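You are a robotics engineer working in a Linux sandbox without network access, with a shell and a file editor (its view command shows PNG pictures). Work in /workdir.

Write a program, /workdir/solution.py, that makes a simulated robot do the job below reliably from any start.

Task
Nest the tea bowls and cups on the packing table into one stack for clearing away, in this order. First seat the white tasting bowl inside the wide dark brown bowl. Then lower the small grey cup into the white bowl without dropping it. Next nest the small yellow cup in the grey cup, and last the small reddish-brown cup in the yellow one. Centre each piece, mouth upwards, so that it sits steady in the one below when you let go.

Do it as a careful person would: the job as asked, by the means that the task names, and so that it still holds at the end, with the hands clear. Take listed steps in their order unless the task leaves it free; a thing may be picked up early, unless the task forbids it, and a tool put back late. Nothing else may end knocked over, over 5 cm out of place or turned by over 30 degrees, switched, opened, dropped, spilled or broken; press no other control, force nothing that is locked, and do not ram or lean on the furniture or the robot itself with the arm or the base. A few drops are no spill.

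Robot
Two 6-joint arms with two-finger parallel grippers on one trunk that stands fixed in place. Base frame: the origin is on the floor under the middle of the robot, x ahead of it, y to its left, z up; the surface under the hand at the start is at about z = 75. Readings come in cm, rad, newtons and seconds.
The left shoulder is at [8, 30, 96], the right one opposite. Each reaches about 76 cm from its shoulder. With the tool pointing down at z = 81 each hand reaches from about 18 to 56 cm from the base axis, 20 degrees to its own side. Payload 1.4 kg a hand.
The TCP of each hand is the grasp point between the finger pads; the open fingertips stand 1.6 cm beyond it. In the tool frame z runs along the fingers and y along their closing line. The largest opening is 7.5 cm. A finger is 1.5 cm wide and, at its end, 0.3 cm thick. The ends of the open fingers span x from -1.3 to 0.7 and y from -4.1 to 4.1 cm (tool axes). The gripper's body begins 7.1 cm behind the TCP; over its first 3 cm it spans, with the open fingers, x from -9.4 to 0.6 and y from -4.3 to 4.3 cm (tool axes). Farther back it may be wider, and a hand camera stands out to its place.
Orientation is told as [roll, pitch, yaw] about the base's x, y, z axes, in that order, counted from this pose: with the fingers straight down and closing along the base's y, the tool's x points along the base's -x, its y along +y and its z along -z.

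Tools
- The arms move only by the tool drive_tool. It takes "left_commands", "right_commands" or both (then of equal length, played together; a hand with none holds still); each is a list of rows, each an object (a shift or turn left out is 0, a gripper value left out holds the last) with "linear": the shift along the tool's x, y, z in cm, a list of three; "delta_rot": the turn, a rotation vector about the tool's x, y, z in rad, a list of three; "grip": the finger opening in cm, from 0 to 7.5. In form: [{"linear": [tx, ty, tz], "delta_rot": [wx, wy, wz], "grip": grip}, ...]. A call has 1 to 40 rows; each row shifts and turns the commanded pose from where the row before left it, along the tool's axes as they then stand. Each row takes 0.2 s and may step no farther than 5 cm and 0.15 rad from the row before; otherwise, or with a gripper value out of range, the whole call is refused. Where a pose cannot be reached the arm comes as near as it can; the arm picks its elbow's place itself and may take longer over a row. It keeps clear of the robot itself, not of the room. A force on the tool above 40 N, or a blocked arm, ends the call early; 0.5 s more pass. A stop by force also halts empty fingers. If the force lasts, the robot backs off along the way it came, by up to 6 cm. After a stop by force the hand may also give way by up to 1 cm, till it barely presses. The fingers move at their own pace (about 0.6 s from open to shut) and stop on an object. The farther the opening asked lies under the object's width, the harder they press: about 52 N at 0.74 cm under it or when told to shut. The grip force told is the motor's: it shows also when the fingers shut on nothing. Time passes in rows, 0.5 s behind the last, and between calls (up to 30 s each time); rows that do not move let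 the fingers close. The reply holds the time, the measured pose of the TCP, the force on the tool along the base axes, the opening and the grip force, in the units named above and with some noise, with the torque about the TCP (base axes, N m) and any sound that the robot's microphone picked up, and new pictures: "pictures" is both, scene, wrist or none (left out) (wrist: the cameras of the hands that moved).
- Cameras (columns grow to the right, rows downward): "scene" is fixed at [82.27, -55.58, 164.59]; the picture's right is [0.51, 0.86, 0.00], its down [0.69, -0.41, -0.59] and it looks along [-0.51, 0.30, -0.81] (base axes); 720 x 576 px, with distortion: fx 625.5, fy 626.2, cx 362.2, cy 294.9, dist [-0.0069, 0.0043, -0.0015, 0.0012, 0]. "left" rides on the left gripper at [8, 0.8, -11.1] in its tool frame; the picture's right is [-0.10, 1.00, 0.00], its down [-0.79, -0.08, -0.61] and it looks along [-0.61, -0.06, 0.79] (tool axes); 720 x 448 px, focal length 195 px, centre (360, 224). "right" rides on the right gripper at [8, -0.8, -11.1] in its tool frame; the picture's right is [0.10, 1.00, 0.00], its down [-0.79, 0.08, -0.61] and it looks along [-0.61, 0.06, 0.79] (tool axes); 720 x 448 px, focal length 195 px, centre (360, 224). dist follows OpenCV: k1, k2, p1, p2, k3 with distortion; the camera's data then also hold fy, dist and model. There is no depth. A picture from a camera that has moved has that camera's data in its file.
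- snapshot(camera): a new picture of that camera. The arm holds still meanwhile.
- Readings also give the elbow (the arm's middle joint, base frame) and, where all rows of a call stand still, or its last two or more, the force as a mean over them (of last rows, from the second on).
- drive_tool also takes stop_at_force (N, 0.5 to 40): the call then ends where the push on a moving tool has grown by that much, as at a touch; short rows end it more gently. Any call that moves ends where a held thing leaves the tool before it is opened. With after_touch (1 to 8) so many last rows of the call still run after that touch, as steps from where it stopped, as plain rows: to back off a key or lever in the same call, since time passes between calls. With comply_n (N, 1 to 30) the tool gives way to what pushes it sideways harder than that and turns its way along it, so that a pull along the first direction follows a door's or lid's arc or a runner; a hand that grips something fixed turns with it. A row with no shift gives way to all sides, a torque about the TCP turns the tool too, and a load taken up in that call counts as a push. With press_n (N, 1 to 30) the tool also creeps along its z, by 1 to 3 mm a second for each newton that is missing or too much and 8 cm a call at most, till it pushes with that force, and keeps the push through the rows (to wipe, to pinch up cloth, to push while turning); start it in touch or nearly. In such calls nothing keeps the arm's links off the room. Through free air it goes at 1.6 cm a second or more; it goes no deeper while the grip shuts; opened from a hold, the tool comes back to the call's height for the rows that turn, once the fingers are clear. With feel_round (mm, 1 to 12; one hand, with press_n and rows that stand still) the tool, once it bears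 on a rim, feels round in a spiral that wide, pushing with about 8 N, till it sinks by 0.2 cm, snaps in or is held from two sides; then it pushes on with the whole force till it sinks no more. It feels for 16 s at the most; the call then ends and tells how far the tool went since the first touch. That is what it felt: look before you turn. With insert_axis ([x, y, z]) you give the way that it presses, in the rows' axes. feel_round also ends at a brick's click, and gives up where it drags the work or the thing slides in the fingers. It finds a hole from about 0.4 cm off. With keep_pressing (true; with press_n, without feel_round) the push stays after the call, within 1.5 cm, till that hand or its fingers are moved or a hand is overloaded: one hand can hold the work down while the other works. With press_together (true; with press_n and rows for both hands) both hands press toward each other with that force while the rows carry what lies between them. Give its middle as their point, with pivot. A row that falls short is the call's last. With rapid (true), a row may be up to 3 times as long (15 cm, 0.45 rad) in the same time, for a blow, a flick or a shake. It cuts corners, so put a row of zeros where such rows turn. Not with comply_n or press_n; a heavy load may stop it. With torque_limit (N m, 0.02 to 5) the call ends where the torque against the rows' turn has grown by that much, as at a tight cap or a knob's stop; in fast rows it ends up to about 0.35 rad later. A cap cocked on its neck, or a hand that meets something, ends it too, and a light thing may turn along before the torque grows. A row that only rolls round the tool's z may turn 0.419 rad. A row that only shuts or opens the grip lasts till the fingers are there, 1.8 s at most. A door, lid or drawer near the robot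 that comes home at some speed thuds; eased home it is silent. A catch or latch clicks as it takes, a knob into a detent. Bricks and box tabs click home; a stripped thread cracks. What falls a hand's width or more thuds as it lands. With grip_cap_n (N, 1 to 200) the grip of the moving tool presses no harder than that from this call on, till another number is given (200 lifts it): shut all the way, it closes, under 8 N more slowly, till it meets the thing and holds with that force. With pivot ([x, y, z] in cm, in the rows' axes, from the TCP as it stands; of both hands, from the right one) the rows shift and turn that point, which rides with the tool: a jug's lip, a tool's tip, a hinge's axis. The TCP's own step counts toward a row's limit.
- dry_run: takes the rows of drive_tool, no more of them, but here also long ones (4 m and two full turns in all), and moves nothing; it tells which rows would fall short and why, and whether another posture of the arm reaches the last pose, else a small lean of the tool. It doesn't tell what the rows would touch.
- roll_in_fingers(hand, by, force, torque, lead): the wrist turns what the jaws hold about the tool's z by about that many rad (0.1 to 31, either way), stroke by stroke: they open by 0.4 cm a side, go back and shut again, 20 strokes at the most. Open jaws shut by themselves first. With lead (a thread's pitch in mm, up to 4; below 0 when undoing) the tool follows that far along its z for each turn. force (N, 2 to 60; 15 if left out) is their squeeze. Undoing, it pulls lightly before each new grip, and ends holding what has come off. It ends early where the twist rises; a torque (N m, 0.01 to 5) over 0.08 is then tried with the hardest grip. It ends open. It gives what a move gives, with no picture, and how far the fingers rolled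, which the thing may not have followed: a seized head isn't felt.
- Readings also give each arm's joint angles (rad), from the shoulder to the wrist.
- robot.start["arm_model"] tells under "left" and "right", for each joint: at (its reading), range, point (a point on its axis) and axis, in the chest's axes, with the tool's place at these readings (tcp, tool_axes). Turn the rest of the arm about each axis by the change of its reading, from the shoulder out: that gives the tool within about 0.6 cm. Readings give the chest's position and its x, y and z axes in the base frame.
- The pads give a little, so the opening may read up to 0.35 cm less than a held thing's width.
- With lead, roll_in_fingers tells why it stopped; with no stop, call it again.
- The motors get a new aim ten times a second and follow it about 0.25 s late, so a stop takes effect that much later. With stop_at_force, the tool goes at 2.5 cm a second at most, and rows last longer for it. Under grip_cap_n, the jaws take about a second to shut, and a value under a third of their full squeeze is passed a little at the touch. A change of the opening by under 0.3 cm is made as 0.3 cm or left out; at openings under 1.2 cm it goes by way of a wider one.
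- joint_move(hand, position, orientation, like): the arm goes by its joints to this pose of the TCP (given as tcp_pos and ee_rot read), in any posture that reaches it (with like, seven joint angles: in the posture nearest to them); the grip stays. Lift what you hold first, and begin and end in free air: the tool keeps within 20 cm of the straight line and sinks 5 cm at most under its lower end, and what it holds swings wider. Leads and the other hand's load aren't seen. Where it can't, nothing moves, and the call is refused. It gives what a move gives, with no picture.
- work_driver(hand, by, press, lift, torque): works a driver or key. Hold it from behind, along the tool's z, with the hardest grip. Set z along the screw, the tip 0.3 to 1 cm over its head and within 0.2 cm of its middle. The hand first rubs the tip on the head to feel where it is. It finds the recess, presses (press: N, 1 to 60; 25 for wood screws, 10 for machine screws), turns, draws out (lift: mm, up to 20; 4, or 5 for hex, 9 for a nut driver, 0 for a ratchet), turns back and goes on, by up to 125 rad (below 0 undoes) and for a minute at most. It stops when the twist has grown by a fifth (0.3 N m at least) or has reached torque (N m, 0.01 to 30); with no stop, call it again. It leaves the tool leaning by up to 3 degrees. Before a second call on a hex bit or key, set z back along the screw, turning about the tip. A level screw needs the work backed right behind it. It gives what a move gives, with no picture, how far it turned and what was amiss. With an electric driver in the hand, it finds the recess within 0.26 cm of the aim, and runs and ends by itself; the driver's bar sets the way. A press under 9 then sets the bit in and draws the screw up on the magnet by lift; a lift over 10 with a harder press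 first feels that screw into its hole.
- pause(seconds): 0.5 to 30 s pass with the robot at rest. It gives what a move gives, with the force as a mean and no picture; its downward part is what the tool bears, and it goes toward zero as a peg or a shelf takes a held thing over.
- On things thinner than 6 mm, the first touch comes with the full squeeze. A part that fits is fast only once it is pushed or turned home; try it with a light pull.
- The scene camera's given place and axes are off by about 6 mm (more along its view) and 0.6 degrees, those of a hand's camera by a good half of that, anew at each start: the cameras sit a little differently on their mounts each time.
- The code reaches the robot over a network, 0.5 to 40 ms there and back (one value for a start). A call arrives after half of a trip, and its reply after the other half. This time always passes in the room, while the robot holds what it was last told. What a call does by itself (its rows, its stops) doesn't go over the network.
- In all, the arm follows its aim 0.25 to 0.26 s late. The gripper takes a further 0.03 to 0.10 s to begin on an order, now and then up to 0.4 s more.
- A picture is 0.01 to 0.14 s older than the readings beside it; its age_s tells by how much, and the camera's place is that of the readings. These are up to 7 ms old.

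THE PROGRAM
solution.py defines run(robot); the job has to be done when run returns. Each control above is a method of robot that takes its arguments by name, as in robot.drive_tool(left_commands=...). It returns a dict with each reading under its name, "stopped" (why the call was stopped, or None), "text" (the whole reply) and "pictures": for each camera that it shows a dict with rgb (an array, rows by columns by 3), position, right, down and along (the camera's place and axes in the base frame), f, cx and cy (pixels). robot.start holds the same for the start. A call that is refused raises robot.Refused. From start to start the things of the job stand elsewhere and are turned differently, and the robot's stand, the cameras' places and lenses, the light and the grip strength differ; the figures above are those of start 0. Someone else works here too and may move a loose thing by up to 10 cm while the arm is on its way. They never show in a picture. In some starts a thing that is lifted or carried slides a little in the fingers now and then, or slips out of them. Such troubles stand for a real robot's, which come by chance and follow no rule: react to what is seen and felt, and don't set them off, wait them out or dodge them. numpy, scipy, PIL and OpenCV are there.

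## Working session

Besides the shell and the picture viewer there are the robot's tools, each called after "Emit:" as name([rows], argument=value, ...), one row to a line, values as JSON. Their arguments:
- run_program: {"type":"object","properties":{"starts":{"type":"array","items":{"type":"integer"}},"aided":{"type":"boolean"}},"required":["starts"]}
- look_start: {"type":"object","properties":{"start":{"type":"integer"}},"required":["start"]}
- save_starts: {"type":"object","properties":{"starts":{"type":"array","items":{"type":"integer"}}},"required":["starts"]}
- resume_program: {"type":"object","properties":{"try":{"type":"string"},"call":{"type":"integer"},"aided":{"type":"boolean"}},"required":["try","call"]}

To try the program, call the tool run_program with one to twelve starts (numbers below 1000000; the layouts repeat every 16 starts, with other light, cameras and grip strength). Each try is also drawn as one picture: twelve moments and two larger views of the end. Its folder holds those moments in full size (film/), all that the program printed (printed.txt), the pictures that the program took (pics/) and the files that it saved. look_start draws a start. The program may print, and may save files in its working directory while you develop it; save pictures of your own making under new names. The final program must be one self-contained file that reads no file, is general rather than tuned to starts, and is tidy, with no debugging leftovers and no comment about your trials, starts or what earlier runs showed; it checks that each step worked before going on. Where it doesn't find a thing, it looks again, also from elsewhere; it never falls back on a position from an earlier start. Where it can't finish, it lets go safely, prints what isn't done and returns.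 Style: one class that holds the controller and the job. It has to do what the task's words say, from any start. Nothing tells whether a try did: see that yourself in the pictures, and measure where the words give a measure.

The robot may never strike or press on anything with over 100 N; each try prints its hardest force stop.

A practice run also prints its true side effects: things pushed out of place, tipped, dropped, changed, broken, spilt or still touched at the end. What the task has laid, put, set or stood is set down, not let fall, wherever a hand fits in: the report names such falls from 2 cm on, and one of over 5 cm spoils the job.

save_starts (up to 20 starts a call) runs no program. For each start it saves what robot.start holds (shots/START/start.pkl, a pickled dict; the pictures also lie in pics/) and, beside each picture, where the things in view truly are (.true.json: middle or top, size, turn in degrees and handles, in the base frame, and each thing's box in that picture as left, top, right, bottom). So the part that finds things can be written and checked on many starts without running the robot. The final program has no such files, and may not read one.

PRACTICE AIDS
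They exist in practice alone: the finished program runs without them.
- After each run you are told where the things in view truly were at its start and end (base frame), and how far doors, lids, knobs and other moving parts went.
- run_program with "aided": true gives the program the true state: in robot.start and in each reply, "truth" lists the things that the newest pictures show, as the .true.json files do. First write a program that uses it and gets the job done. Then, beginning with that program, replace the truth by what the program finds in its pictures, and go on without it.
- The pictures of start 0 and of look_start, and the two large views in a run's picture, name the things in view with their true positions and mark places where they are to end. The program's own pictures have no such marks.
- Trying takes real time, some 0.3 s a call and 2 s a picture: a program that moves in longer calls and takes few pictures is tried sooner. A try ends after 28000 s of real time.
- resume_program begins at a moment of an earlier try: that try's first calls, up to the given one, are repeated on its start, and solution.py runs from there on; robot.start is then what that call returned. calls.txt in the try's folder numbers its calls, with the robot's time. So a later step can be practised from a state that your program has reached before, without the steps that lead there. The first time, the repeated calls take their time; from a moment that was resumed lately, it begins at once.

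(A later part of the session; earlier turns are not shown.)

```bash
cd /workdir; ls; ls dev runs | head -100; cat dev/main.py
```

```text
dev
pics
runs
shots
solution.py
start0
tmp
dev:
base.py
core.py
dbg.py
det.py
e1.py
e2.py
e3.py
e4.py
exp_move.py
exp_show.py
fault.py
fault2.py
final.py
fing.py
kick.py
kin.py
lag.py
lag2.py
lagdata.py
lagfit.py
lagplot.py
lagsim.py
lagsim2.py
lean.py
main.py
main_v1.py
main_v2.py
main_v3.py
main_v4.py
offc.py
offl.py
peek.py
plt.py
rect.py
replay.py
resume.py
sd.py
show.py
summ.py
tcal.py
tdet.py
trace.py
tslide.py
tstack.py
tstack2.py
tw.py
tw2.py
v0.py
v1.py
v2.py

runs:
002_start0
003_start16
006_start0
007_start1
007_start2
008_start0
008_start8
009_start3
009_start4
009_start8
010_start10
010_start11
010_start12
010_start13
010_start14
010_start15
010_start17
010_start18
010_start5
010_start6
010_start7
010_start9
011_start18
012_start11
012_start18
012_start5
013_start2
013_start6
014_start8
015_start20
015_start24
015_start28
015_start30
015_start35
015_start43
016_start0
017_start0
018_start3
019_start19
019_start24
019_start30
019_start40
020_start1601
020_start1602
020_start1604
020_start1605
020_start1606
"""Nests the tea bowls and cups into one stack with the right arm.

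Every piece is held from inside: the fingers enter its mouth and spread against the wall, so
nothing has to fit between it and its neighbours or the piece that it goes into. The pieces are
found by their glaze and their round rims, and the hand camera measures them at each approach.
Lengths are in cm, angles in rad.
"""
from types import SimpleNamespace

import cv2
import numpy as np
from scipy.optimize import minimize
from scipy.spatial.transform import Rotation

UP = np.array([0.0, 0.0, 1.0])
TOOL_DOWN = np.diag([-1.0, 1.0, -1.0])
FINGERTIPS = np.array([-0.05, 0.0, 1.6])    # middle between the fingertips, tool frame
TABLE_Z = 75.0
CLEAR_Z = 84.5                              # what travels stays above the tea things
WORK_MIDDLE, WORK_SPAN = np.array([50.0, -32.0]), 40.0
GRIP_LEAN = np.radians(17)                  # at this lean the wedge-shaped fingers stand upright
MAX_LEAN = np.radians(50)
LEAST_BEND = 0.7                            # a straighter elbow follows its aim badly
JOINT_LAG = np.array([3.7, 11, 0, 6, 5, 4, 2.5]) / 1000     # how far friction holds a joint back
JOINT_DROOP = np.array([0, 6.5, 0, 3.5, 5.5, 0, 0]) / 1000  # how far a load of weight 1 pulls it
STILL = [{"linear": [0, 0, 0]}] * 2

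# radius, lip: of the rim's centre line and of the rim's own section. step: how far the nested rim
# lies above the one beneath. depth: how far the fingers enter. enter, holds, spread: the openings
# for going in, between which a wall is held, and that is asked for to hold it. weight: relative
# to the white bowl's.
# Tones are log brightness, log red/green and log blue/green, less those of the table.
CUP = dict(radius=2.78, lip=0.22, height=3.4, foot=1.9, depth=1.35, enter=1.6, holds=(2.6, 4.8),
           spread=5.2, weight=0.5)
PIECES = {
    "brown": SimpleNamespace(label="brown bowl", radius=6.6, lip=0.2, height=6.2, foot=4.0,
                             lip_tone=(-1.0, 0.19, -0.03), inner_tone=(-1.0, 0.18, 0.01)),
    "white": SimpleNamespace(label="white bowl", radius=3.75, lip=0.3, height=4.7, foot=2.6,
                             depth=1.6, enter=3.2, holds=(4.3, 6.6), spread=7.0, weight=1.0,
                             step=-1.0, lip_tone=(0.25, -0.08, 0.145),
                             inner_tone=(-0.2, -0.05, 0.105)),
    "grey": SimpleNamespace(label="grey cup", step=-0.7, **CUP,
                            lip_tone=(0.0, -0.09, 0.165), inner_tone=(-0.52, -0.115, 0.195)),
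    "yellow": SimpleNamespace(label="yellow cup", step=2.0, **CUP,
                              lip_tone=(0.05, -0.05, -0.01), inner_tone=(-0.4, -0.035, -0.085)),
    "red": SimpleNamespace(label="reddish-brown cup", step=2.0, **CUP,
                           lip_tone=(-0.55, 0.31, -0.015), inner_tone=(-1.3, 0.5, -0.115)),
}
ORDER = ["brown", "white", "grey", "yellow", "red"]
BOWL = ORDER[0]

# Sections of a finger: distance from its tip, front edge, back edge, thickness.
FINGER = [(0.0, 0.53, -0.62, 0.27), (2.5, 0.73, -2.6, 0.55), (6.0, 1.0, -5.5, 2.0),
          (6.1, 1.0, -9.5, 2.4), (9.0, 1.0, -9.5, 2.4)]


def turn(vector):
    return cv2.Rodrigues(np.asarray(vector, float))[0]


def turn_of(matrix):
    return Rotation.from_matrix(matrix).as_rotvec()


def unit(vectors):
    return vectors / np.linalg.norm(vectors, axis=-1, keepdims=True)


def tilt(normal):
    return np.arccos(np.clip(normal[2], -1, 1))


def align(source, target):
    """The smallest turn that takes one unit vector into another."""
    axis = np.cross(source, target)
    size = np.linalg.norm(axis)
    return turn(axis * np.arctan2(size, source @ target) / max(size, 1e-9))


def apart(a, b):
    """Level distance between two points."""
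    return np.linalg.norm((a - b)[:2])


def rim_at(centre, normal=UP):
    return SimpleNamespace(centre=centre, normal=normal)


def spokes(normal, count):
    """Unit vectors all round an axis."""
    first = unit(np.cross([0, 1.0, 0], normal))
    angle = np.arange(count) * 2 * np.pi / count
    return np.outer(np.cos(angle), first) + np.outer(np.sin(angle), np.cross(normal, first))


def project(view, points):
    local = (points - view.place) @ view.axes
    depth = np.maximum(local[..., 2], 0.5)
    x, y = local[..., 0] / depth, local[..., 1] / depth
    if view.dist is not None:
        k1, k2, p1, p2, k3 = view.dist
        r2 = np.minimum(x * x + y * y, 1.0)
        gain = 1 + r2 * (k1 + r2 * (k2 + r2 * k3))
        x, y = (x * gain + 2 * p1 * x * y + p2 * (r2 + 2 * x * x),
                y * gain + p1 * (r2 + 2 * y * y) + 2 * p2 * x * y)
    return np.stack([x, y], -1) * view.focal + view.middle


def sample(image, pixels, how=cv2.INTER_LINEAR):
    pixels = pixels.astype(np.float32)
    return cv2.remap(image, pixels[..., 0], pixels[..., 1], how)


class Nester:
    def __init__(self, robot):
        self.robot = robot
        model, chest = robot.start["arm_model"]["right"], np.array(robot.start["chest position"])
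        self.model_joints, self.joint_ranges = np.array(model["at"]), np.array(model["range"])
        self.joint_points, self.joint_axes = model["point"] + chest, np.array(model["axis"])
        self.model_tcp = model["tcp"] + chest
        self.model_tool = Rotation.from_matrix(np.array(model["tool_axes"]).T).as_matrix()
        self.read(robot.start)
        self.aim = self.tcp, self.tool
        pictures = robot.start["pictures"]
        self.mount_axes = self.tool.T @ self.camera_axes(pictures["right"])
        self.mount = self.mount_told = self.tool.T @ (pictures["right"]["position"] - self.tcp)
        self.table_tones = {camera: self.table_tone(self.make_view(pictures[camera]))
                            for camera in ("scene", "right")}
        self.sag, self.sag_doubt, self.sag_lean = np.zeros(3), 0.08, GRIP_LEAN
        self.rims = {}      # where each piece was last seen
        self.homes = {}     # where each piece was first taken up
        self.load = None    # the held piece: its name, and its rim's centre and normal in the tool
        self.nested = [BOWL]
        self.top = rim_at(np.zeros(3))      # the stack's top rim, counted from the brown bowl's

    # ------------------------------------------------------------------ pictures

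    def make_view(self, picture, place=None, axes=None):
        """A picture with its camera, its colours and a mask of the usable pixels."""
        rgb = picture["rgb"].astype(np.float32)
        lab = cv2.cvtColor(rgb / 255, cv2.COLOR_RGB2Lab) * np.float32([1, 1.5, 1.5])
        log = np.log(cv2.GaussianBlur(rgb, (0, 0), 0.6) + 8)
        mask = np.zeros(rgb.shape[:2], np.uint8)
        mask[3:-3, 3:-3] = 255
        return SimpleNamespace(
            place=np.array(picture["position"]) if place is None else place,
            axes=self.camera_axes(picture) if axes is None else axes,
            focal=np.array([picture["f"], picture.get("fy", picture["f"])]),
            middle=np.array([picture["cx"], picture["cy"]]), dist=picture.get("dist"),
            lab=cv2.GaussianBlur(lab, (0, 0), 0.6), mask=mask, rgb=rgb,
            tone=np.dstack([log.mean(2), log[..., 0] - log[..., 1], log[..., 2] - log[..., 1]]))

    @staticmethod
    def camera_axes(picture):
        return np.array([picture["right"], picture["down"], picture["along"]]).T

    @staticmethod
    def hide(view, points):
        """Takes the outline of a convex body out of the usable pixels."""
        pixels = np.clip(project(view, points), -3000, 3000).round().astype(np.int32)
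        hull = cv2.convexHull(pixels)
        cv2.fillConvexPoly(view.mask, hull, 0)
        cv2.polylines(view.mask, [hull], True, 0, 5)

    @staticmethod
    def table_tone(view, known=None):
        """The table's tone, which tells light and colour cast; a known one picks out its pixels."""
        x, y = np.meshgrid(np.arange(-15, 15, 0.5), np.arange(-30, 30, 0.5))
        pixels = project(view, np.dstack([x, y, 0 * x]) + np.r_[WORK_MIDDLE, TABLE_Z])
        tones = sample(view.tone, pixels)[sample(view.mask, pixels) > 250]
        if known is not None:
            tones = tones[abs(tones[:, 1] - known[1]) < 0.06]
            if len(tones) < 50:
                return known
        tones = tones[tones[:, 0] >= np.percentile(tones[:, 0], 40)]
        return np.median(tones[tones[:, 2] <= np.percentile(tones[:, 2], 75)], 0)

    def scene_view(self, picture):
        view = self.make_view(picture)
        view.tone -= self.table_tone(view, self.table_tones["scene"])
        return view

    def hand_view(self, picture):
        """A hand camera's view, with its true mounting and the arm's sag allowed for."""
        tool = Rotation.from_matrix(self.camera_axes(picture) @ self.mount_axes.T).as_matrix()
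        tcp = picture["position"] - tool @ self.mount_told
        tool = self.sag_at(tcp) @ tool
        view = self.make_view(picture, tcp + tool @ self.mount, tool @ self.mount_axes)
        view.tcp, view.tool = tcp, tool
        bodies = [[[x, y, z] for x in (0.7, -9.5) for y in (-5.5, 5.5) for z in (-6.8, -14)]]
        for side in (-1, 1):
            for sections in zip(FINGER, FINGER[1:]):
                bodies.append([[x, side * (self.opening / 2 + y), FINGERTIPS[2] - u]
                               for u, front, back, thick in sections
                               for x in (front, back) for y in (0, thick)])
        for body in bodies:
            self.hide(view, tcp + np.array(body) @ tool.T)
        view.tone -= self.table_tone(view, self.table_tones["right"])
        return view

    def snapshot(self, camera):
        return self.robot.snapshot(camera=camera)["pictures"][camera]

    def look(self):
        """A view from the hand; a held piece is measured in it and then masked out."""
        view = self.hand_view(self.snapshot("right"))
        if self.holding():
            self.measure_load(view)
            self.hide_load(view)
        return view

    def calibrate(self, pictures):
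        """Finds where the hand camera sits from the dark fingers' outline in these pictures."""
        bright = np.max([picture["rgb"].max(2) for picture in pictures], 0).astype(np.float32)
        bright = cv2.GaussianBlur(bright, (0, 0), 0.6)
        camera = self.make_view(pictures[0], self.mount_told, self.mount_axes)
        u = np.linspace(0.4, 2.4, 12)
        front, back, thick = (np.interp(u, np.array(FINGER)[:, 0], column)
                              for column in np.array(FINGER).T[1:])
        half, tip = self.opening / 2, FINGERTIPS[2]
        points, outward = [], []
        for side in (-1, 1):
            inside = project(camera, np.array([0, side * (half + 0.1), 0.2]))
            end = [[FINGER[0][1], side * (half + y), tip] for y in np.linspace(0.08, 0.19, 4)]
            for edge in (np.c_[front, side * (half + thick), tip - u],
                         np.c_[back, np.full(len(u), side * half), tip - u], np.array(end)):
                pixels = project(camera, edge)
                across = unit(pixels[-1] - pixels[0])[::-1] * [1, -1]
                points += list(edge)
                outward += [across * np.sign(across @ (pixels.mean(0) - inside))] * len(edge)
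        points, outward = np.array(points), np.array(outward)

        def cost(shift, width):
            pixels = project(camera, points - self.mount_axes @ shift)
            pairs = np.stack([pixels - width * outward, pixels + width * outward], 1)
            return -np.diff(sample(bright, pairs, cv2.INTER_CUBIC)).mean() / 150

        steps = np.arange(-1, 1.01, 0.1)
        shift = min((np.array([a, b, c]) for a in steps for b in steps for c in steps[::5]),
                    key=lambda s: cost(s, 2))
        for width in (1.5, 0.7):
            simplex = shift + np.vstack([np.zeros(3), np.diag([0.05, 0.05, 0.2])])
            shift = minimize(cost, shift, args=(width,), method="Nelder-Mead",
                             options=dict(initial_simplex=simplex, xatol=0.003, fatol=1e-4)).x
        if cost(shift, 1.5) < -0.25:
            self.mount = self.mount_told + self.mount_axes @ shift

    # ------------------------------------------------------------------ rims

    @staticmethod
    def tone_error(tones, wanted, shade=0.0):
        """How unlike the wanted tone these are; they may be darker by shade."""
        error = tones - np.array(wanted)
        error[..., 0] -= np.clip(error[..., 0], -shade, 0)
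        return ((error / ([0.3, 0.04, 0.04] + 0.13 * np.abs(wanted))) ** 2).sum(-1)

    @staticmethod
    def lip_rings(piece):
        """Radii just inside the lip, on it and just outside it."""
        return piece.radius + np.array([-piece.lip - 0.25, 0, piece.lip + 0.2])

    @staticmethod
    def lip_contrast(name, inside, on, outside):
        """A pale lip stands out on both sides; the dark bowl's does so only from its background."""
        inward, outward = (on - inside)[..., 0], outside - on
        if name == BOWL:
            return np.tanh(np.maximum(outward[..., 0], 0) / 20) - np.tanh(abs(inward) / 20)
        return np.tanh(np.linalg.norm(outward, axis=-1) / 20) + np.tanh(inward / 12)

    def candidates(self, view, name, centre, normal, span):
        """Places in the rim's plane where a lip of the piece's size and tones shows, best first."""
        piece, cell = PIECES[name], 0.1 if span < 8 else 0.2
        margin, half = int((piece.radius + 1) / cell), int(span / cell)
        steps = np.arange(-half - margin, half + margin + 1) * cell
        first, second = spokes(normal, 4)[:2]
        plane = centre + steps[:, None, None] * first + steps[None, :, None] * second
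        pixels = project(view, plane)
        seen, lab, tones = (sample(image, pixels) for image in (view.mask, view.lab, view.tone))
        lip, inner = (np.exp(-self.tone_error(tones, wanted) / 2)
                      for wanted in (piece.lip_tone, piece.inner_tone))

        def at(image, offset):
            i, j = margin + np.round(offset / cell).astype(int)
< truncated lines 392-582 >
... (twist * share).tolist()}
                for share, done in zip(shares, np.cumsum(shares) - shares)]

    def drive(self, rows):
        """Plays rows, and tells whether they ran to their end."""
        for first in range(0, len(rows), 40):
            reply = self.robot.drive_tool(right_commands=rows[first:first + 40])
            self.read(reply)
            if reply["stopped"] or any("out of reach" in key for key in reply):
                self.aim = self.tcp, self.tool
                return False
        return True

    def set_grip(self, opening):
        self.read(self.robot.drive_tool(right_commands=[{"grip": opening}]))

    def joint_way(self, joints, tcp, tool):
        """How the joints turn, in a posture, on the straight way from here to a pose."""
        way = np.r_[tcp - self.tcp, 20 * turn_of(tool @ self.tool.T)]
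        return np.linalg.pinv(self.forward(joints)[2], 1e-6) @ way

    def lead(self, way, lag):
        """How far the aim has to lead the joints to take them this way against their friction.

        A joint that stands still at a greater lag than the usual one needs that lag to go on.
        """
        sense, weight = np.tanh(way / 0.002), PIECES[self.load.name].weight if self.load else 0
        usual = sense * JOINT_LAG - weight * JOINT_DROOP
        return usual + sense * np.clip(sense * (lag - usual), 0, 0.015) * np.exp(-abs(way) / 0.1)

    def move(self, target, direction=UP, pace=1.0, grip=None):
        """Takes up the joints' slack, takes what is steered straight to a target and rests."""
        joints = self.posture_for(target, direction)
        if joints is None:
            return False
        pose, lag = self.forward(joints)[:2], self.joint_way(self.joints, *self.aim)
        first, last = self.joint_way(self.joints, *pose), self.joint_way(joints, *pose)
        length = 0.1 + 25 * abs(np.r_[first, last]).max()
        rows = self.rows_to(*self.forward(self.joints + self.lead(first, lag))[:2])
        rows += self.rows_to(*self.forward(joints + self.lead(last, lag))[:2], pace, length)
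        if grip is not None:
            rows[0]["grip"] = grip
        return self.drive(rows + STILL)

    def move_exactly(self, target, direction=UP):
        """Moves slowly to a target and makes up for any miss; tells whether it is there."""
        for _ in range(4):
            if not self.move(target, direction, 0.6):
                return False
            miss = np.linalg.norm(target - self.in_room(self.carried()[0]))
            if miss < 0.35:
                break
        return miss < 0.6

    def travel_height(self):
        """The height of what is steered at which it clears the things on the table."""
        return CLEAR_Z + (PIECES[self.load.name].height if self.load else 1.5)

    def rise(self):
        point = self.in_room(self.carried()[0])
        if point[2] > self.travel_height() - 0.6:
            return True
        return self.move(np.r_[point[:2], self.travel_height()], pace=1.2)

    def travel(self, place, grip=None):
        """Goes up, then across to above a place."""
        return self.rise() and self.move(np.r_[place[:2], self.travel_height()],
                                         pace=2.0 if self.load else 3.0, grip=grip)

    # ------------------------------------------------------------------ finding the pieces

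    @staticmethod
    def rim_height(name):
        """The height of a piece's rim when it stands on the table."""
        return TABLE_Z + PIECES[name].height - PIECES[name].lip

    def seat(self, name):
        """Where a piece's rim comes to lie when it is nested on top of the stack."""
        return self.rims[BOWL].centre + self.top.centre + UP * PIECES[name].step

    def sweep(self, view, name):
        """Looks for a piece all over the table in one view and notes where it is."""
        heights = [self.rim_height(name)]
        if name in self.homes and BOWL in self.rims:
            heights.append(self.seat(name)[2])
        for height in heights:
            rim = self.detect(view, name, np.r_[WORK_MIDDLE, height], (WORK_SPAN, 0.5, 0.04))
            if rim:
                self.rims[name] = rim_at(np.r_[rim.centre[:2], height])
                return True
        return False

    def search(self, name):
        """Looks for a piece with both cameras, from here and then from other places."""
        for offset in (None, (-6, -14), (-6, 14), (4, 0), (-12, 0)):
            if offset:
                self.travel(WORK_MIDDLE + offset)
            if self.sweep(self.look(), name):
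                return
            if self.sweep(self.scene_view(self.snapshot("scene")), name):
                return
        raise RuntimeError(f"the {PIECES[name].label} is not to be seen standing upright")

    def measure(self, view, name, span, height_doubt):
        """Measures a piece near where it was last seen.

        One that has not been handled stands level, so its seeming tilt tells the arm's sag,
        which changes as the tool leans.
        """
        last, level, lean = self.rims[name], name not in self.homes, tilt(-view.tool[:, 2])
        sag_doubt = self.sag_doubt + 0.15 * abs(lean - self.sag_lean)
        doubt = span, height_doubt, sag_doubt if level else 0.1
        rim = self.detect(view, name, last.centre, doubt, last.normal)
        if rim and level:
            righting = align(rim.normal, UP)
            self.sag = self.sag + self.heading(view.tcp).T @ turn_of(righting)
            self.sag_doubt, self.sag_lean = max(sag_doubt / 4, 0.012), lean
            rim = rim_at(view.tcp + righting @ (rim.centre - view.tcp))
            view.place = view.tcp + righting @ (view.place - view.tcp)
            view.axes, view.tool = righting @ view.axes, righting @ view.tool
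        if rim:
            self.rims[name] = rim
        return rim

    def measure_top(self, view):
        """Measures how the stack's top piece lies in the brown bowl, as seen in the same view."""
        if self.nested[-1] != BOWL:
            bowl = self.rims[BOWL].centre
            rim = self.detect(view, self.nested[-1], bowl + self.top.centre, (0.8, 0.15, 0.03),
                              self.top.normal)
            if rim:
                self.top = rim_at(rim.centre - bowl, rim.normal)

    def measure_load(self, view):
        """Measures how the held piece sits on the fingers; it may slide down them or tip."""
        load, fits = self.load, []
        depth = (load.centre - FINGERTIPS) @ load.normal
        for slide, tip in ((0, 0), (0.7, 0), (0, -0.15), (0, 0.15), (0, -0.3), (0, 0.3)):
            normal = view.tool @ turn([0, tip, 0]) @ load.normal
            expected = view.tcp + view.tool @ FINGERTIPS + (depth - slide) * normal
            rim = self.detect(view, load.name, expected, (0.12, 0.4, 0.08), normal)
            if rim:
                fits.append((rim.rank - (0.06 if slide or tip else 0), rim))
        if fits:
            rim = max(fits, key=lambda fit: fit[0])[1]
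            load.centre = view.tool.T @ (rim.centre - view.tcp)
            load.normal = view.tool.T @ rim.normal

    def hide_load(self, view):
        piece = PIECES[self.load.name]
        outer = piece.radius + piece.lip
        profile = [(outer, piece.lip), (outer, -piece.lip), (0.9 * outer, -0.45 * piece.height),
                   (0.72 * outer, -0.75 * piece.height), (piece.foot, piece.lip - piece.height)]
        body = np.vstack([self.load.centre + radius * spokes(self.load.normal, 24)
                          + height * self.load.normal for radius, height in profile])
        self.hide(view, view.tcp + body @ view.tool.T)

    def holding(self):
        """Whether the spread fingers still bear on a wall; if not, the load is taken as lost."""
        if self.load:
            name = self.load.name
            narrow, wide = PIECES[name].holds
            if not narrow < self.opening < wide:
                place = self.in_room(self.load.centre)[:2]
                self.rims[name], self.load = rim_at(np.r_[place, self.rim_height(name)]), None
        return self.load is not None

    def come_over(self, name, grip=None):
        """Goes to above a piece until it is seen where it was expected; returns that view."""
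        if name not in self.rims:
            self.search(name)
        for _ in range(8):
            expected = self.rims[name].centre
            arrived = self.travel(expected, grip)
            view = self.look()
            rim = self.measure(view, name, 5.0, 0.5)
            if not rim:
                if not self.sweep(view, name):
                    self.search(name)
            elif arrived and np.linalg.norm(rim.centre - expected) < 1.2:
                return view
        raise RuntimeError(f"the hand does not get above the {PIECES[name].label}")

    # ------------------------------------------------------------------ the job

    def prepare(self):
        """Finds the pieces and calibrates the hand camera on the way to the first of them."""
        pictures = self.robot.start["pictures"]
        scene = self.scene_view(pictures["scene"])
        for name in ORDER:
            self.sweep(scene, name)
        first = self.rims[ORDER[1]].centre[:2] if ORDER[1] in self.rims else WORK_MIDDLE
        shots = [pictures["right"]]
        self.move(np.r_[(first + self.tcp[:2]) / 2, CLEAR_Z + 8], pace=3.0)
        shots.append(self.snapshot("right"))
        self.travel(first)
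        self.calibrate(shots + [self.snapshot("right")])

    def pick(self, name):
        """One try at taking a piece from inside and lifting it."""
        piece = PIECES[name]
        self.come_over(name, piece.enter)
        rim = self.rims[name]
        if not self.move(rim.centre + rim.normal * (piece.lip + 1.2), rim.normal, 1.5):
            return False
        rim = self.measure(self.look(), name, 1.0, 0.2)
        if not rim or apart(rim.centre, self.in_room(FINGERTIPS)) > 1.5:
            return False
        if not self.move_exactly(rim.centre + rim.normal * (piece.lip - piece.depth), rim.normal):
            return False
        self.set_grip(piece.spread)
        tool = self.sag_at(self.tcp) @ self.tool
        self.homes.setdefault(name, rim.centre)
        self.load = SimpleNamespace(name=name, centre=tool.T @ (rim.centre - self.tcp),
                                    normal=tool.T @ rim.normal)
        if self.holding():
            self.rise()
        if not self.holding():
            self.set_grip(piece.enter)
        return self.holding()

    def set_down(self, seat):
        """Lowers the load straight until it sinks no more; tells whether its rim is then at seat.

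        Well above the seat a halt may be only the joints' slack, so there it has to last longer.
        """
        if not self.move_exactly(seat + UP * 0.7):
            return False
        down = self.joint_way(self.joints, self.tcp - UP, self.tool)
        lag = self.joint_way(self.joints, *self.aim)
        aim, tool = self.forward(self.joints + self.lead(down, lag))[:2]
        path = []
        while self.holding():
            path.append(self.in_room(self.load.centre) - seat)
            height = path[-1][2]
            steps = 2 if height < 0.3 else 5
            if height < -1 or (len(path) > steps and path[-1 - steps][2] - height < 0.15):
                return abs(height) < 0.8
            shift = np.r_[(path[0] - path[-1])[:2], -0.2 * len(path)]
            if not self.drive(self.rows_to(aim + shift, tool, 0.3, 0.2)):
                break
        return False

    def centre_stack(self):
        """Slides the piece in which the load stands to the middle of the brown bowl."""
        self.top.centre[:2] = 0
        self.move(np.r_[self.rims[BOWL].centre[:2], self.in_room(self.load.centre)[2]], pace=0.3)

    def let_go(self):
        """Stops pressing on the load, so that the hand does not spring, and releases it."""
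        name = self.load.name
        self.drive(self.rows_to(self.tcp, self.tool) + STILL)
        self.rims[name], self.load = rim_at(self.in_room(self.load.centre)), None
        self.set_grip(PIECES[name].enter)
        self.rise()

    def place(self, name):
        """One try at lowering the held piece into the stack, looking on the way, and letting go."""
        piece = PIECES[name]
        self.measure_top(self.come_over(BOWL))
        clear = piece.height - piece.lip - piece.step + 1.2
        for height in np.arange(clear, 2, -2.5):
            if not (self.holding() and self.move(self.seat(name) + UP * height)):
                return False
            if not (self.measure(self.look(), BOWL, 1.0, 0.15) and self.holding()):
                return False
            if apart(self.seat(name), self.in_room(self.load.centre)) > 1.2:
                return False
        if not self.set_down(self.seat(name)):
            return False
        if piece.step < 0 and np.linalg.norm(self.top.centre[:2]) > 0.5:
            self.centre_stack()
        self.let_go()
        return True

    def seated(self, name):
        """Whether a piece sits centred, level and at the right depth on top of the stack."""
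        view = self.come_over(BOWL)
        seat = self.seat(name)
        rim = self.detect(view, name, seat, (1.5, 0.4, 0.1))
        if not rim:
            return False
        self.rims[name] = rim
        off, proud = apart(rim.centre, seat), rim.centre[2] - seat[2]
        slant = np.degrees(tilt(rim.normal))
        print(f"The {PIECES[name].label} is {off:.1f} cm off centre, {proud:+.1f} cm above its "
              f"seat and tilted by {slant:.0f} degrees.")
        return off < 0.7 and abs(proud) < 0.6 and slant < 7

    def nest(self, name):
        for _ in range(10):
            if (self.holding() or self.pick(name)) and self.place(name) and self.seated(name):
                rim = self.rims[name]
                self.top = rim_at(rim.centre - self.rims[BOWL].centre, rim.normal)
                self.nested.append(name)
                return
        raise RuntimeError(f"the {PIECES[name].label} could not be seated")

    def withdraw(self):
        """Stands a piece that is still held back where it came from, and takes the hand clear."""
        if self.holding():
            home = self.homes[self.load.name]
            if self.travel(home):
                self.set_down(home)
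        if self.holding():
            self.let_go()
        if self.rise():
            self.move(np.r_[WORK_MIDDLE - [15, 0], CLEAR_Z + 12], pace=3.0)

    def run(self):
        try:
            self.prepare()
            for name in ORDER[1:]:
                self.nest(name)
            print("The stack is complete.")
        except (RuntimeError, self.robot.Refused) as trouble:
            left = ", ".join(PIECES[name].label for name in ORDER if name not in self.nested)
            print(f"Stopped: {trouble}. Not nested: {left}.")
        self.withdraw()


def run(robot):
    Nester(robot).run()
```

```bash
cd /workdir; ls runs/031_start1612 runs/031_start1612/pics; cat runs/031_start1612/trace.txt | tail -80; cat runs/031_start1612/printed.txt
```

```text
runs/031_start1612:
calls.txt
film
film.png
pics
printed.txt
solution.py
trace.txt

runs/031_start1612/pics:
000_left.json
000_left.png
000_right.json
000_right.png
000_scene.json
000_scene.png
003_right.json
003_right.png
005_right.json
005_right.png
007_right.json
007_right.png
010_right.json
010_right.png
012_right.json
012_right.png
020_right.json
020_right.png
022_right.json
022_right.png
025_right.json
025_right.png
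027_right.json
027_right.png
035_right.json
035_right.png
040_right.json
040_right.png
043_right.json
043_right.png
044_right.json
044_right.png
045_scene.json
045_scene.png
047_right.json
047_right.png
048_scene.json
048_scene.png
050_right.json
050_right.png
051_scene.json
051_scene.png
053_right.json
053_right.png
054_right.json
054_right.png
056_scene.json
056_scene.png
058_right.json
058_right.png
059_scene.json
059_scene.png
061_right.json
061_right.png
062_scene.json
062_scene.png
064_right.json
064_right.png
065_right.json
065_right.png
067_scene.json
067_scene.png
069_right.json
069_right.png
070_scene.json
070_scene.png
072_right.json
072_right.png
073_scene.json
073_scene.png
075_right.json
075_right.png
076_right.json
076_right.png
078_scene.json
078_scene.png
080_right.json
080_right.png
083_right.json
083_right.png
084_right.json
084_right.png
085_scene.json
085_scene.png
087_right.json
087_right.png
088_scene.json
088_scene.png
090_right.json
090_right.png
091_scene.json
091_scene.png
093_right.json
093_right.png
094_right.json
094_right.png
095_scene.json
095_scene.png
097_right.json
097_right.png
098_scene.json
098_scene.png
100_right.json
100_right.png
101_scene.json
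101_scene.png
103_right.json
103_right.png
104_right.json
104_right.png
105_scene.json
105_scene.png
107_right.json
107_right.png
108_scene.json
108_scene.png
110_right.json
110_right.png
111_scene.json
111_scene.png
113_right.json
113_right.png
114_right.json
114_right.png
115_scene.json
115_scene.png
117_right.json
117_right.png
118_scene.json
118_scene.png
120_right.json
120_right.png
121_scene.json
121_scene.png
   #37 NONE brown [ 50. -32.  81.] (40.0, 0.5, 0.04) []
   TRUE [('tasti', [38.7, -43.5, 77.9], 0), ('slop ', [38.6, -42.5, 78.1], 0), ('tea c', [58.8, -25.6, 76.7], 0), ('tea c', [40.1, -56.4, 76.7], 0), ('tea c', [55.9, -48.1, 76.7], 0)]
   #38 NONE brown [ 50. -32.  81.] (40.0, 0.5, 0.04) []
   TRUE [('tasti', [38.7, -43.5, 77.9], 0), ('slop ', [38.6, -42.5, 78.1], 0), ('tea c', [58.8, -25.6, 76.7], 0), ('tea c', [40.1, -56.4, 76.7], 0), ('tea c', [55.9, -48.1, 76.7], 0)]
   #39 NONE brown [ 50. -32.  81.] (40.0, 0.5, 0.04) []
  t=110.4 n=10 pt=[ 43.91 -46.    85.98] lag=[0.02 0.19 0.26] lean=17 F=[-3.2  2.  -0.6] op=3.16
      move [ 5.1  -2.46 -0.  ] err [-0.09 -0.   -0.02] tilt [0.2 0.2]
   TRUE [('tasti', [38.7, -43.5, 77.9], 0), ('slop ', [38.6, -42.5, 78.1], 0), ('tea c', [58.8, -25.6, 76.7], 0), ('tea c', [40.1, -56.4, 76.7], 0), ('tea c', [55.9, -48.1, 76.7], 0)]
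   #40 NONE brown [ 50. -32.  81.] (40.0, 0.5, 0.04) [(0.68, 0.19, 0.72), (0.39, -0.1, 0.76), (0.98, 0.5, 0.71)]
   TRUE [('tasti', [38.7, -43.5, 77.9], 0), ('slop ', [38.6, -42.5, 78.1], 0), ('tea c', [58.8, -25.6, 76.7], 0), ('tea c', [40.1, -56.4, 76.7], 0), ('tea c', [55.9, -48.1, 76.7], 0)]
   #41 NONE brown [ 50. -32.  81.] (40.0, 0.5, 0.04) []
  t=115.0 n=17 pt=[ 44.08 -17.9   86.04] lag=[ 0.16 -0.09  0.31] lean=17 F=[ 0.5 -0.5  0.9] op=3.16
      move [ 0.09 28.    0.02] err [0.08 0.1  0.04] tilt [ 0.2 -0.1]
   TRUE [('tasti', [38.7, -43.5, 77.9], 0), ('slop ', [38.6, -42.5, 78.1], 0), ('tea c', [58.8, -25.6, 76.7], 0), ('tea c', [40.1, -56.4, 76.7], 0), ('tea c', [55.9, -48.1, 76.7], 0)]
   #42 NONE brown [ 50. -32.  81.] (40.0, 0.5, 0.04) []
   TRUE [('tasti', [38.7, -43.5, 77.9], 0), ('slop ', [38.6, -42.5, 78.1], 0), ('tea c', [58.8, -25.6, 76.7], 0), ('tea c', [40.1, -56.4, 76.7], 0), ('tea c', [55.9, -48.1, 76.7], 0)]
   #43 see brown [ 39.87 -42.71  81.14] d= n=[ 0.4 -0. ] q=0.53 seen=1.00 sag=[-1.4  5.2]
  t=119.5 n=16 pt=[ 39.81 -42.5   85.85] lag=[-0.    0.27  0.08] lean=16 F=[-3.1  1.1 -0.4] op=3.16
      move [ -4.21 -24.81  -0.04] err [-0.06  0.21 -0.15] tilt [ 0.8 -0.1]
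   TRUE [('tasti', [38.7, -43.5, 77.9], 0), ('slop ', [38.6, -42.5, 78.1], 0), ('tea c', [58.8, -25.6, 76.7], 0), ('tea c', [40.1, -56.4, 76.7], 0), ('tea c', [55.9, -48.1, 76.7], 0)]
   #44 NONE brown [ 39.87 -42.71  81.  ] (5.0, 0.5, np.float64(0.015300884996664139)) [(0.55, 0.11, 0.89), (0.25, -0.26, 0.92), (0.21, -0.26, 0.93), (0.8, 0.44, 0.88)]
   #45 NONE brown [ 50. -32.  81.] (40.0, 0.5, 0.04) [(0.61, 0.21, 0.9), (0.3, -0.18, 0.9), (0.18, -0.28, 0.93), (0.81, 0.44, 0.88)]
   TRUE [('tasti', [38.7, -43.5, 77.9], 0), ('slop ', [38.6, -42.5, 78.1], 0), ('tea c', [58.8, -25.6, 76.7], 0), ('tea c', [40.1, -56.4, 76.7], 0), ('tea c', [55.9, -48.1, 76.7], 0)]
   #46 NONE brown [ 50. -32.  81.] (40.0, 0.5, 0.04) [(0.61, 0.22, 0.9), (0.27, -0.21, 0.9), (0.19, -0.29, 0.96), (0.8, 0.44, 0.88)]
   TRUE [('tasti', [38.7, -43.5, 77.9], 0), ('slop ', [38.6, -42.5, 78.1], 0), ('tea c', [58.8, -25.6, 76.7], 0), ('tea c', [40.1, -56.4, 76.7], 0), ('tea c', [55.9, -48.1, 76.7], 0)]
   #47 NONE brown [ 50. -32.  81.] (40.0, 0.5, 0.04) []
  t=123.3 n=10 pt=[ 43.95 -46.01  85.94] lag=[0.1  0.25 0.22] lean=17 F=[-4.1  2.1 -0.1] op=3.16
      move [ 4.19 -3.5   0.15] err [-0.05 -0.01 -0.06] tilt [ 0.4 -0.1]
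   TRUE [('tasti', [38.7, -43.5, 77.9], 0), ('slop ', [38.6, -42.5, 78.1], 0), ('tea c', [58.8, -25.6, 76.7], 0), ('tea c', [40.1, -56.4, 76.7], 0), ('tea c', [55.9, -48.1, 76.7], 0)]
   #48 NONE brown [ 50. -32.  81.] (40.0, 0.5, 0.04) [(0.94, 0.45, 0.72), (0.39, -0.16, 0.76), (0.42, -0.12, 0.76), (0.97, 0.48, 0.71)]
   TRUE [('tasti', [38.7, -43.5, 77.9], 0), ('slop ', [38.6, -42.5, 78.1], 0), ('tea c', [58.8, -25.6, 76.7], 0), ('tea c', [40.1, -56.4, 76.7], 0), ('tea c', [55.9, -48.1, 76.7], 0)]
   #49 NONE brown [ 50. -32.  81.] (40.0, 0.5, 0.04) []
  t=127.9 n=17 pt=[ 43.92 -17.93  86.15] lag=[ 0.01 -0.12  0.42] lean=17 F=[-2.5 -1.4  0.7] op=3.16
      move [ 0.05 28.01  0.06] err [-0.08  0.07  0.15] tilt [ 0.3 -0.1]
   TRUE [('tasti', [38.7, -43.5, 77.9], 0), ('slop ', [38.6, -42.5, 78.1], 0), ('tea c', [58.8, -25.6, 76.7], 0), ('tea c', [40.1, -56.4, 76.7], 0), ('tea c', [55.9, -48.1, 76.7], 0)]
   #50 NONE brown [ 50. -32.  81.] (40.0, 0.5, 0.04) []
   TRUE [('tasti', [38.7, -43.5, 77.9], 0), ('slop ', [38.6, -42.5, 78.1], 0), ('tea c', [58.8, -25.6, 76.7], 0), ('tea c', [40.1, -56.4, 76.7], 0), ('tea c', [55.9, -48.1, 76.7], 0)]
   #51 see brown [ 39.88 -42.71  81.15] d= n=[0.4 0. ] q=0.56 seen=1.00 sag=[-1.4  5.2]
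  t=132.5 n=16 pt=[ 39.7  -42.54  85.93] lag=[-0.13  0.24  0.16] lean=16 F=[-3.1  1.2 -0.3] op=3.16
      move [ -4.05 -24.78  -0.15] err [-0.18  0.17 -0.07] tilt [ 0.7 -0.2]
   TRUE [('tasti', [38.7, -43.5, 77.9], 0), ('slop ', [38.6, -42.5, 78.1], 0), ('tea c', [58.8, -25.6, 76.7], 0), ('tea c', [40.1, -56.4, 76.7], 0), ('tea c', [55.9, -48.1, 76.7], 0)]
   #52 NONE brown [ 39.88 -42.71  81.  ] (5.0, 0.5, np.float64(0.01501850322374005)) [(0.82, 0.47, 0.88), (0.25, -0.23, 0.92), (0.19, -0.29, 0.94), (0.82, 0.47, 0.88)]
   #53 NONE brown [ 50. -32.  81.] (40.0, 0.5, 0.04) [(0.6, 0.21, 0.89), (0.32, -0.14, 0.9), (0.17, -0.29, 0.94), (0.82, 0.46, 0.88)]
   TRUE [('tasti', [38.7, -43.5, 77.9], 0), ('slop ', [38.6, -42.5, 78.1], 0), ('tea c', [58.8, -25.6, 76.7], 0), ('tea c', [40.1, -56.4, 76.7], 0), ('tea c', [55.9, -48.1, 76.7], 0)]
   #54 NONE brown [ 50. -32.  81.] (40.0, 0.5, 0.04) [(0.63, 0.25, 0.9), (0.34, -0.15, 0.9), (0.28, -0.2, 0.93), (0.49, 0.07, 0.88)]
   TRUE [('tasti', [38.7, -43.5, 77.9], 0), ('slop ', [38.6, -42.5, 78.1], 0), ('tea c', [58.8, -25.6, 76.7], 0), ('tea c', [40.1, -56.4, 76.7], 0), ('tea c', [55.9, -48.1, 76.7], 0)]
   #55 NONE brown [ 50. -32.  81.] (40.0, 0.5, 0.04) []
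  t=136.9 n=10 pt=[ 43.84 -46.15  86.13] lag=[-0.02  0.11  0.41] lean=17 F=[-3.6  1.4 -0.4] op=3.16
      move [ 4.3  -3.46  0.07] err [-0.16 -0.15  0.13] tilt [ 0.2 -0.1]
   TRUE [('tasti', [38.7, -43.5, 77.9], 0), ('slop ', [38.6, -42.5, 78.1], 0), ('tea c', [58.8, -25.6, 76.7], 0), ('tea c', [40.1, -56.4, 76.7], 0), ('tea c', [55.9, -48.1, 76.7], 0)]
   #56 NONE brown [ 50. -32.  81.] (40.0, 0.5, 0.04) [(0.94, 0.45, 0.72), (0.42, -0.09, 0.76), (0.37, -0.13, 0.81), (0.98, 0.49, 0.71)]
   TRUE [('tasti', [38.7, -43.5, 77.9], 0), ('slop ', [38.6, -42.5, 78.1], 0), ('tea c', [58.8, -25.6, 76.7], 0), ('tea c', [40.1, -56.4, 76.7], 0), ('tea c', [55.9, -48.1, 76.7], 0)]
   #57 NONE brown [ 50. -32.  81.] (40.0, 0.5, 0.04) []
  t=141.4 n=17 pt=[ 43.97 -17.96  85.99] lag=[ 0.06 -0.15  0.26] lean=17 F=[-1.3 -1.   0. ] op=3.16
      move [ 0.16 28.15 -0.13] err [-0.03  0.04 -0.01] tilt [0.3 0. ]
   TRUE [('tasti', [38.7, -43.5, 77.9], 0), ('slop ', [38.6, -42.5, 78.1], 0), ('tea c', [58.8, -25.6, 76.7], 0), ('tea c', [40.1, -56.4, 76.7], 0), ('tea c', [55.9, -48.1, 76.7], 0)]
   #58 NONE brown [ 50. -32.  81.] (40.0, 0.5, 0.04) []
   TRUE [('tasti', [38.7, -43.5, 77.9], 0), ('slop ', [38.6, -42.5, 78.1], 0), ('tea c', [58.8, -25.6, 76.7], 0), ('tea c', [40.1, -56.4, 76.7], 0), ('tea c', [55.9, -48.1, 76.7], 0)]
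   #59 see brown [ 39.89 -42.73  81.16] d= n=[ 0.4 -0.1] q=0.53 seen=1.00 sag=[-1.4  5.2]
  t=146.1 n=16 pt=[ 39.64 -42.64  86.  ] lag=[-0.2   0.15  0.23] lean=16 F=[-2.8  1.9  0.8] op=3.16
      move [ -4.08 -24.77   0.01] err [-0.26  0.09 -0.  ] tilt [ 0.7 -0.2]
   TRUE [('tasti', [38.7, -43.5, 77.9], 0), ('slop ', [38.6, -42.5, 78.1], 0), ('tea c', [58.8, -25.6, 76.7], 0), ('tea c', [40.1, -56.4, 76.7], 0), ('tea c', [55.9, -48.1, 76.7], 0)]
   #60 NONE brown [ 39.89 -42.73  81.  ] (5.0, 0.5, np.float64(0.015101857848790659)) [(0.81, 0.44, 0.9), (0.23, -0.29, 0.93), (0.21, -0.26, 0.92), (0.81, 0.45, 0.9)]
   #61 NONE brown [ 50. -32.  81.] (40.0, 0.5, 0.04) []
   TRUE [('tasti', [38.7, -43.5, 77.9], 0), ('slop ', [38.6, -42.5, 78.1], 0), ('tea c', [58.8, -25.6, 76.7], 0), ('tea c', [40.1, -56.4, 76.7], 0), ('tea c', [55.9, -48.1, 76.7], 0)]
   #62 NONE brown [ 50. -32.  81.] (40.0, 0.5, 0.04) []
   TRUE [('tasti', [38.7, -43.5, 77.9], 0), ('slop ', [38.6, -42.5, 78.1], 0), ('tea c', [58.8, -25.6, 76.7], 0), ('tea c', [40.1, -56.4, 76.7], 0), ('tea c', [55.9, -48.1, 76.7], 0)]
   #63 NONE brown [ 50. -32.  81.] (40.0, 0.5, 0.04) []
  t=149.7 n=10 pt=[ 43.91 -46.    85.94] lag=[0.01 0.17 0.22] lean=17 F=[-4.1  1.7 -0.2] op=3.16
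      move [ 4.36 -3.36  0.  ] err [-0.09  0.   -0.06] tilt [ 0.2 -0. ]
   TRUE [('tasti', [38.7, -43.5, 77.9], 0), ('slop ', [38.6, -42.5, 78.1], 0), ('tea c', [58.8, -25.6, 76.7], 0), ('tea c', [40.1, -56.4, 76.7], 0), ('tea c', [55.9, -48.1, 76.7], 0)]
   #64 NONE brown [ 50. -32.  81.] (40.0, 0.5, 0.04) [(0.64, 0.14, 0.73), (0.38, -0.16, 0.74), (0.42, -0.12, 0.78), (0.97, 0.5, 0.71)]
   TRUE [('tasti', [38.7, -43.5, 77.9], 0), ('slop ', [38.6, -42.5, 78.1], 0), ('tea c', [58.8, -25.6, 76.7], 0), ('tea c', [40.1, -56.4, 76.7], 0), ('tea c', [55.9, -48.1, 76.7], 0)]
   #65 NONE brown [ 50. -32.  81.] (40.0, 0.5, 0.04) []
  t=154.2 n=17 pt=[ 43.82 -18.04  85.96] lag=[-0.09 -0.23  0.23] lean=17 F=[-2.6 -1.7 -0.1] op=3.16
      move [ 0.09 28.    0.06] err [-0.18 -0.04 -0.04] tilt [ 0.4 -0.1]
   TRUE [('tasti', [38.7, -43.5, 77.9], 0), ('slop ', [38.6, -42.5, 78.1], 0), ('tea c', [58.8, -25.6, 76.7], 0), ('tea c', [40.1, -56.4, 76.7], 0), ('tea c', [55.9, -48.1, 76.7], 0)]
   #66 NONE brown [ 50. -32.  81.] (40.0, 0.5, 0.04) []
   TRUE [('tasti', [38.7, -43.5, 77.9], 0), ('slop ', [38.6, -42.5, 78.1], 0), ('tea c', [58.8, -25.6, 76.7], 0), ('tea c', [40.1, -56.4, 76.7], 0), ('tea c', [55.9, -48.1, 76.7], 0)]
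   #67 see brown [ 39.9  -42.72  81.16] d= n=[ 0.4 -0.1] q=0.54 seen=1.00 sag=[-1.4  5.2]offset [ 0.05 -1.    0.  ]
Traceback (most recent call last):
  File "solution.py", line 885, in run
    s.nest('white'); s.nest('grey'); s.withdraw()
    ~~~~~~^^^^^^^^^
  File "solution.py", line 765, in nest
    if (self.holding() or self.pick(name)) and self.place(name) and self.seated(name):
                                                                    ~~~~~~~~~~~^^^^^^
  File "solution.py", line 865, in seated
    r=super().seated(name); P('SEATED',name,r)
  File "solution.py", line 751, in seated
    view = self.come_over(BOWL)
  File "solution.py", line 655, in come_over
    raise RuntimeError(f"the hand does not get above the {PIECES[name].label}")
RuntimeError: the hand does not get above the brown bowl
```

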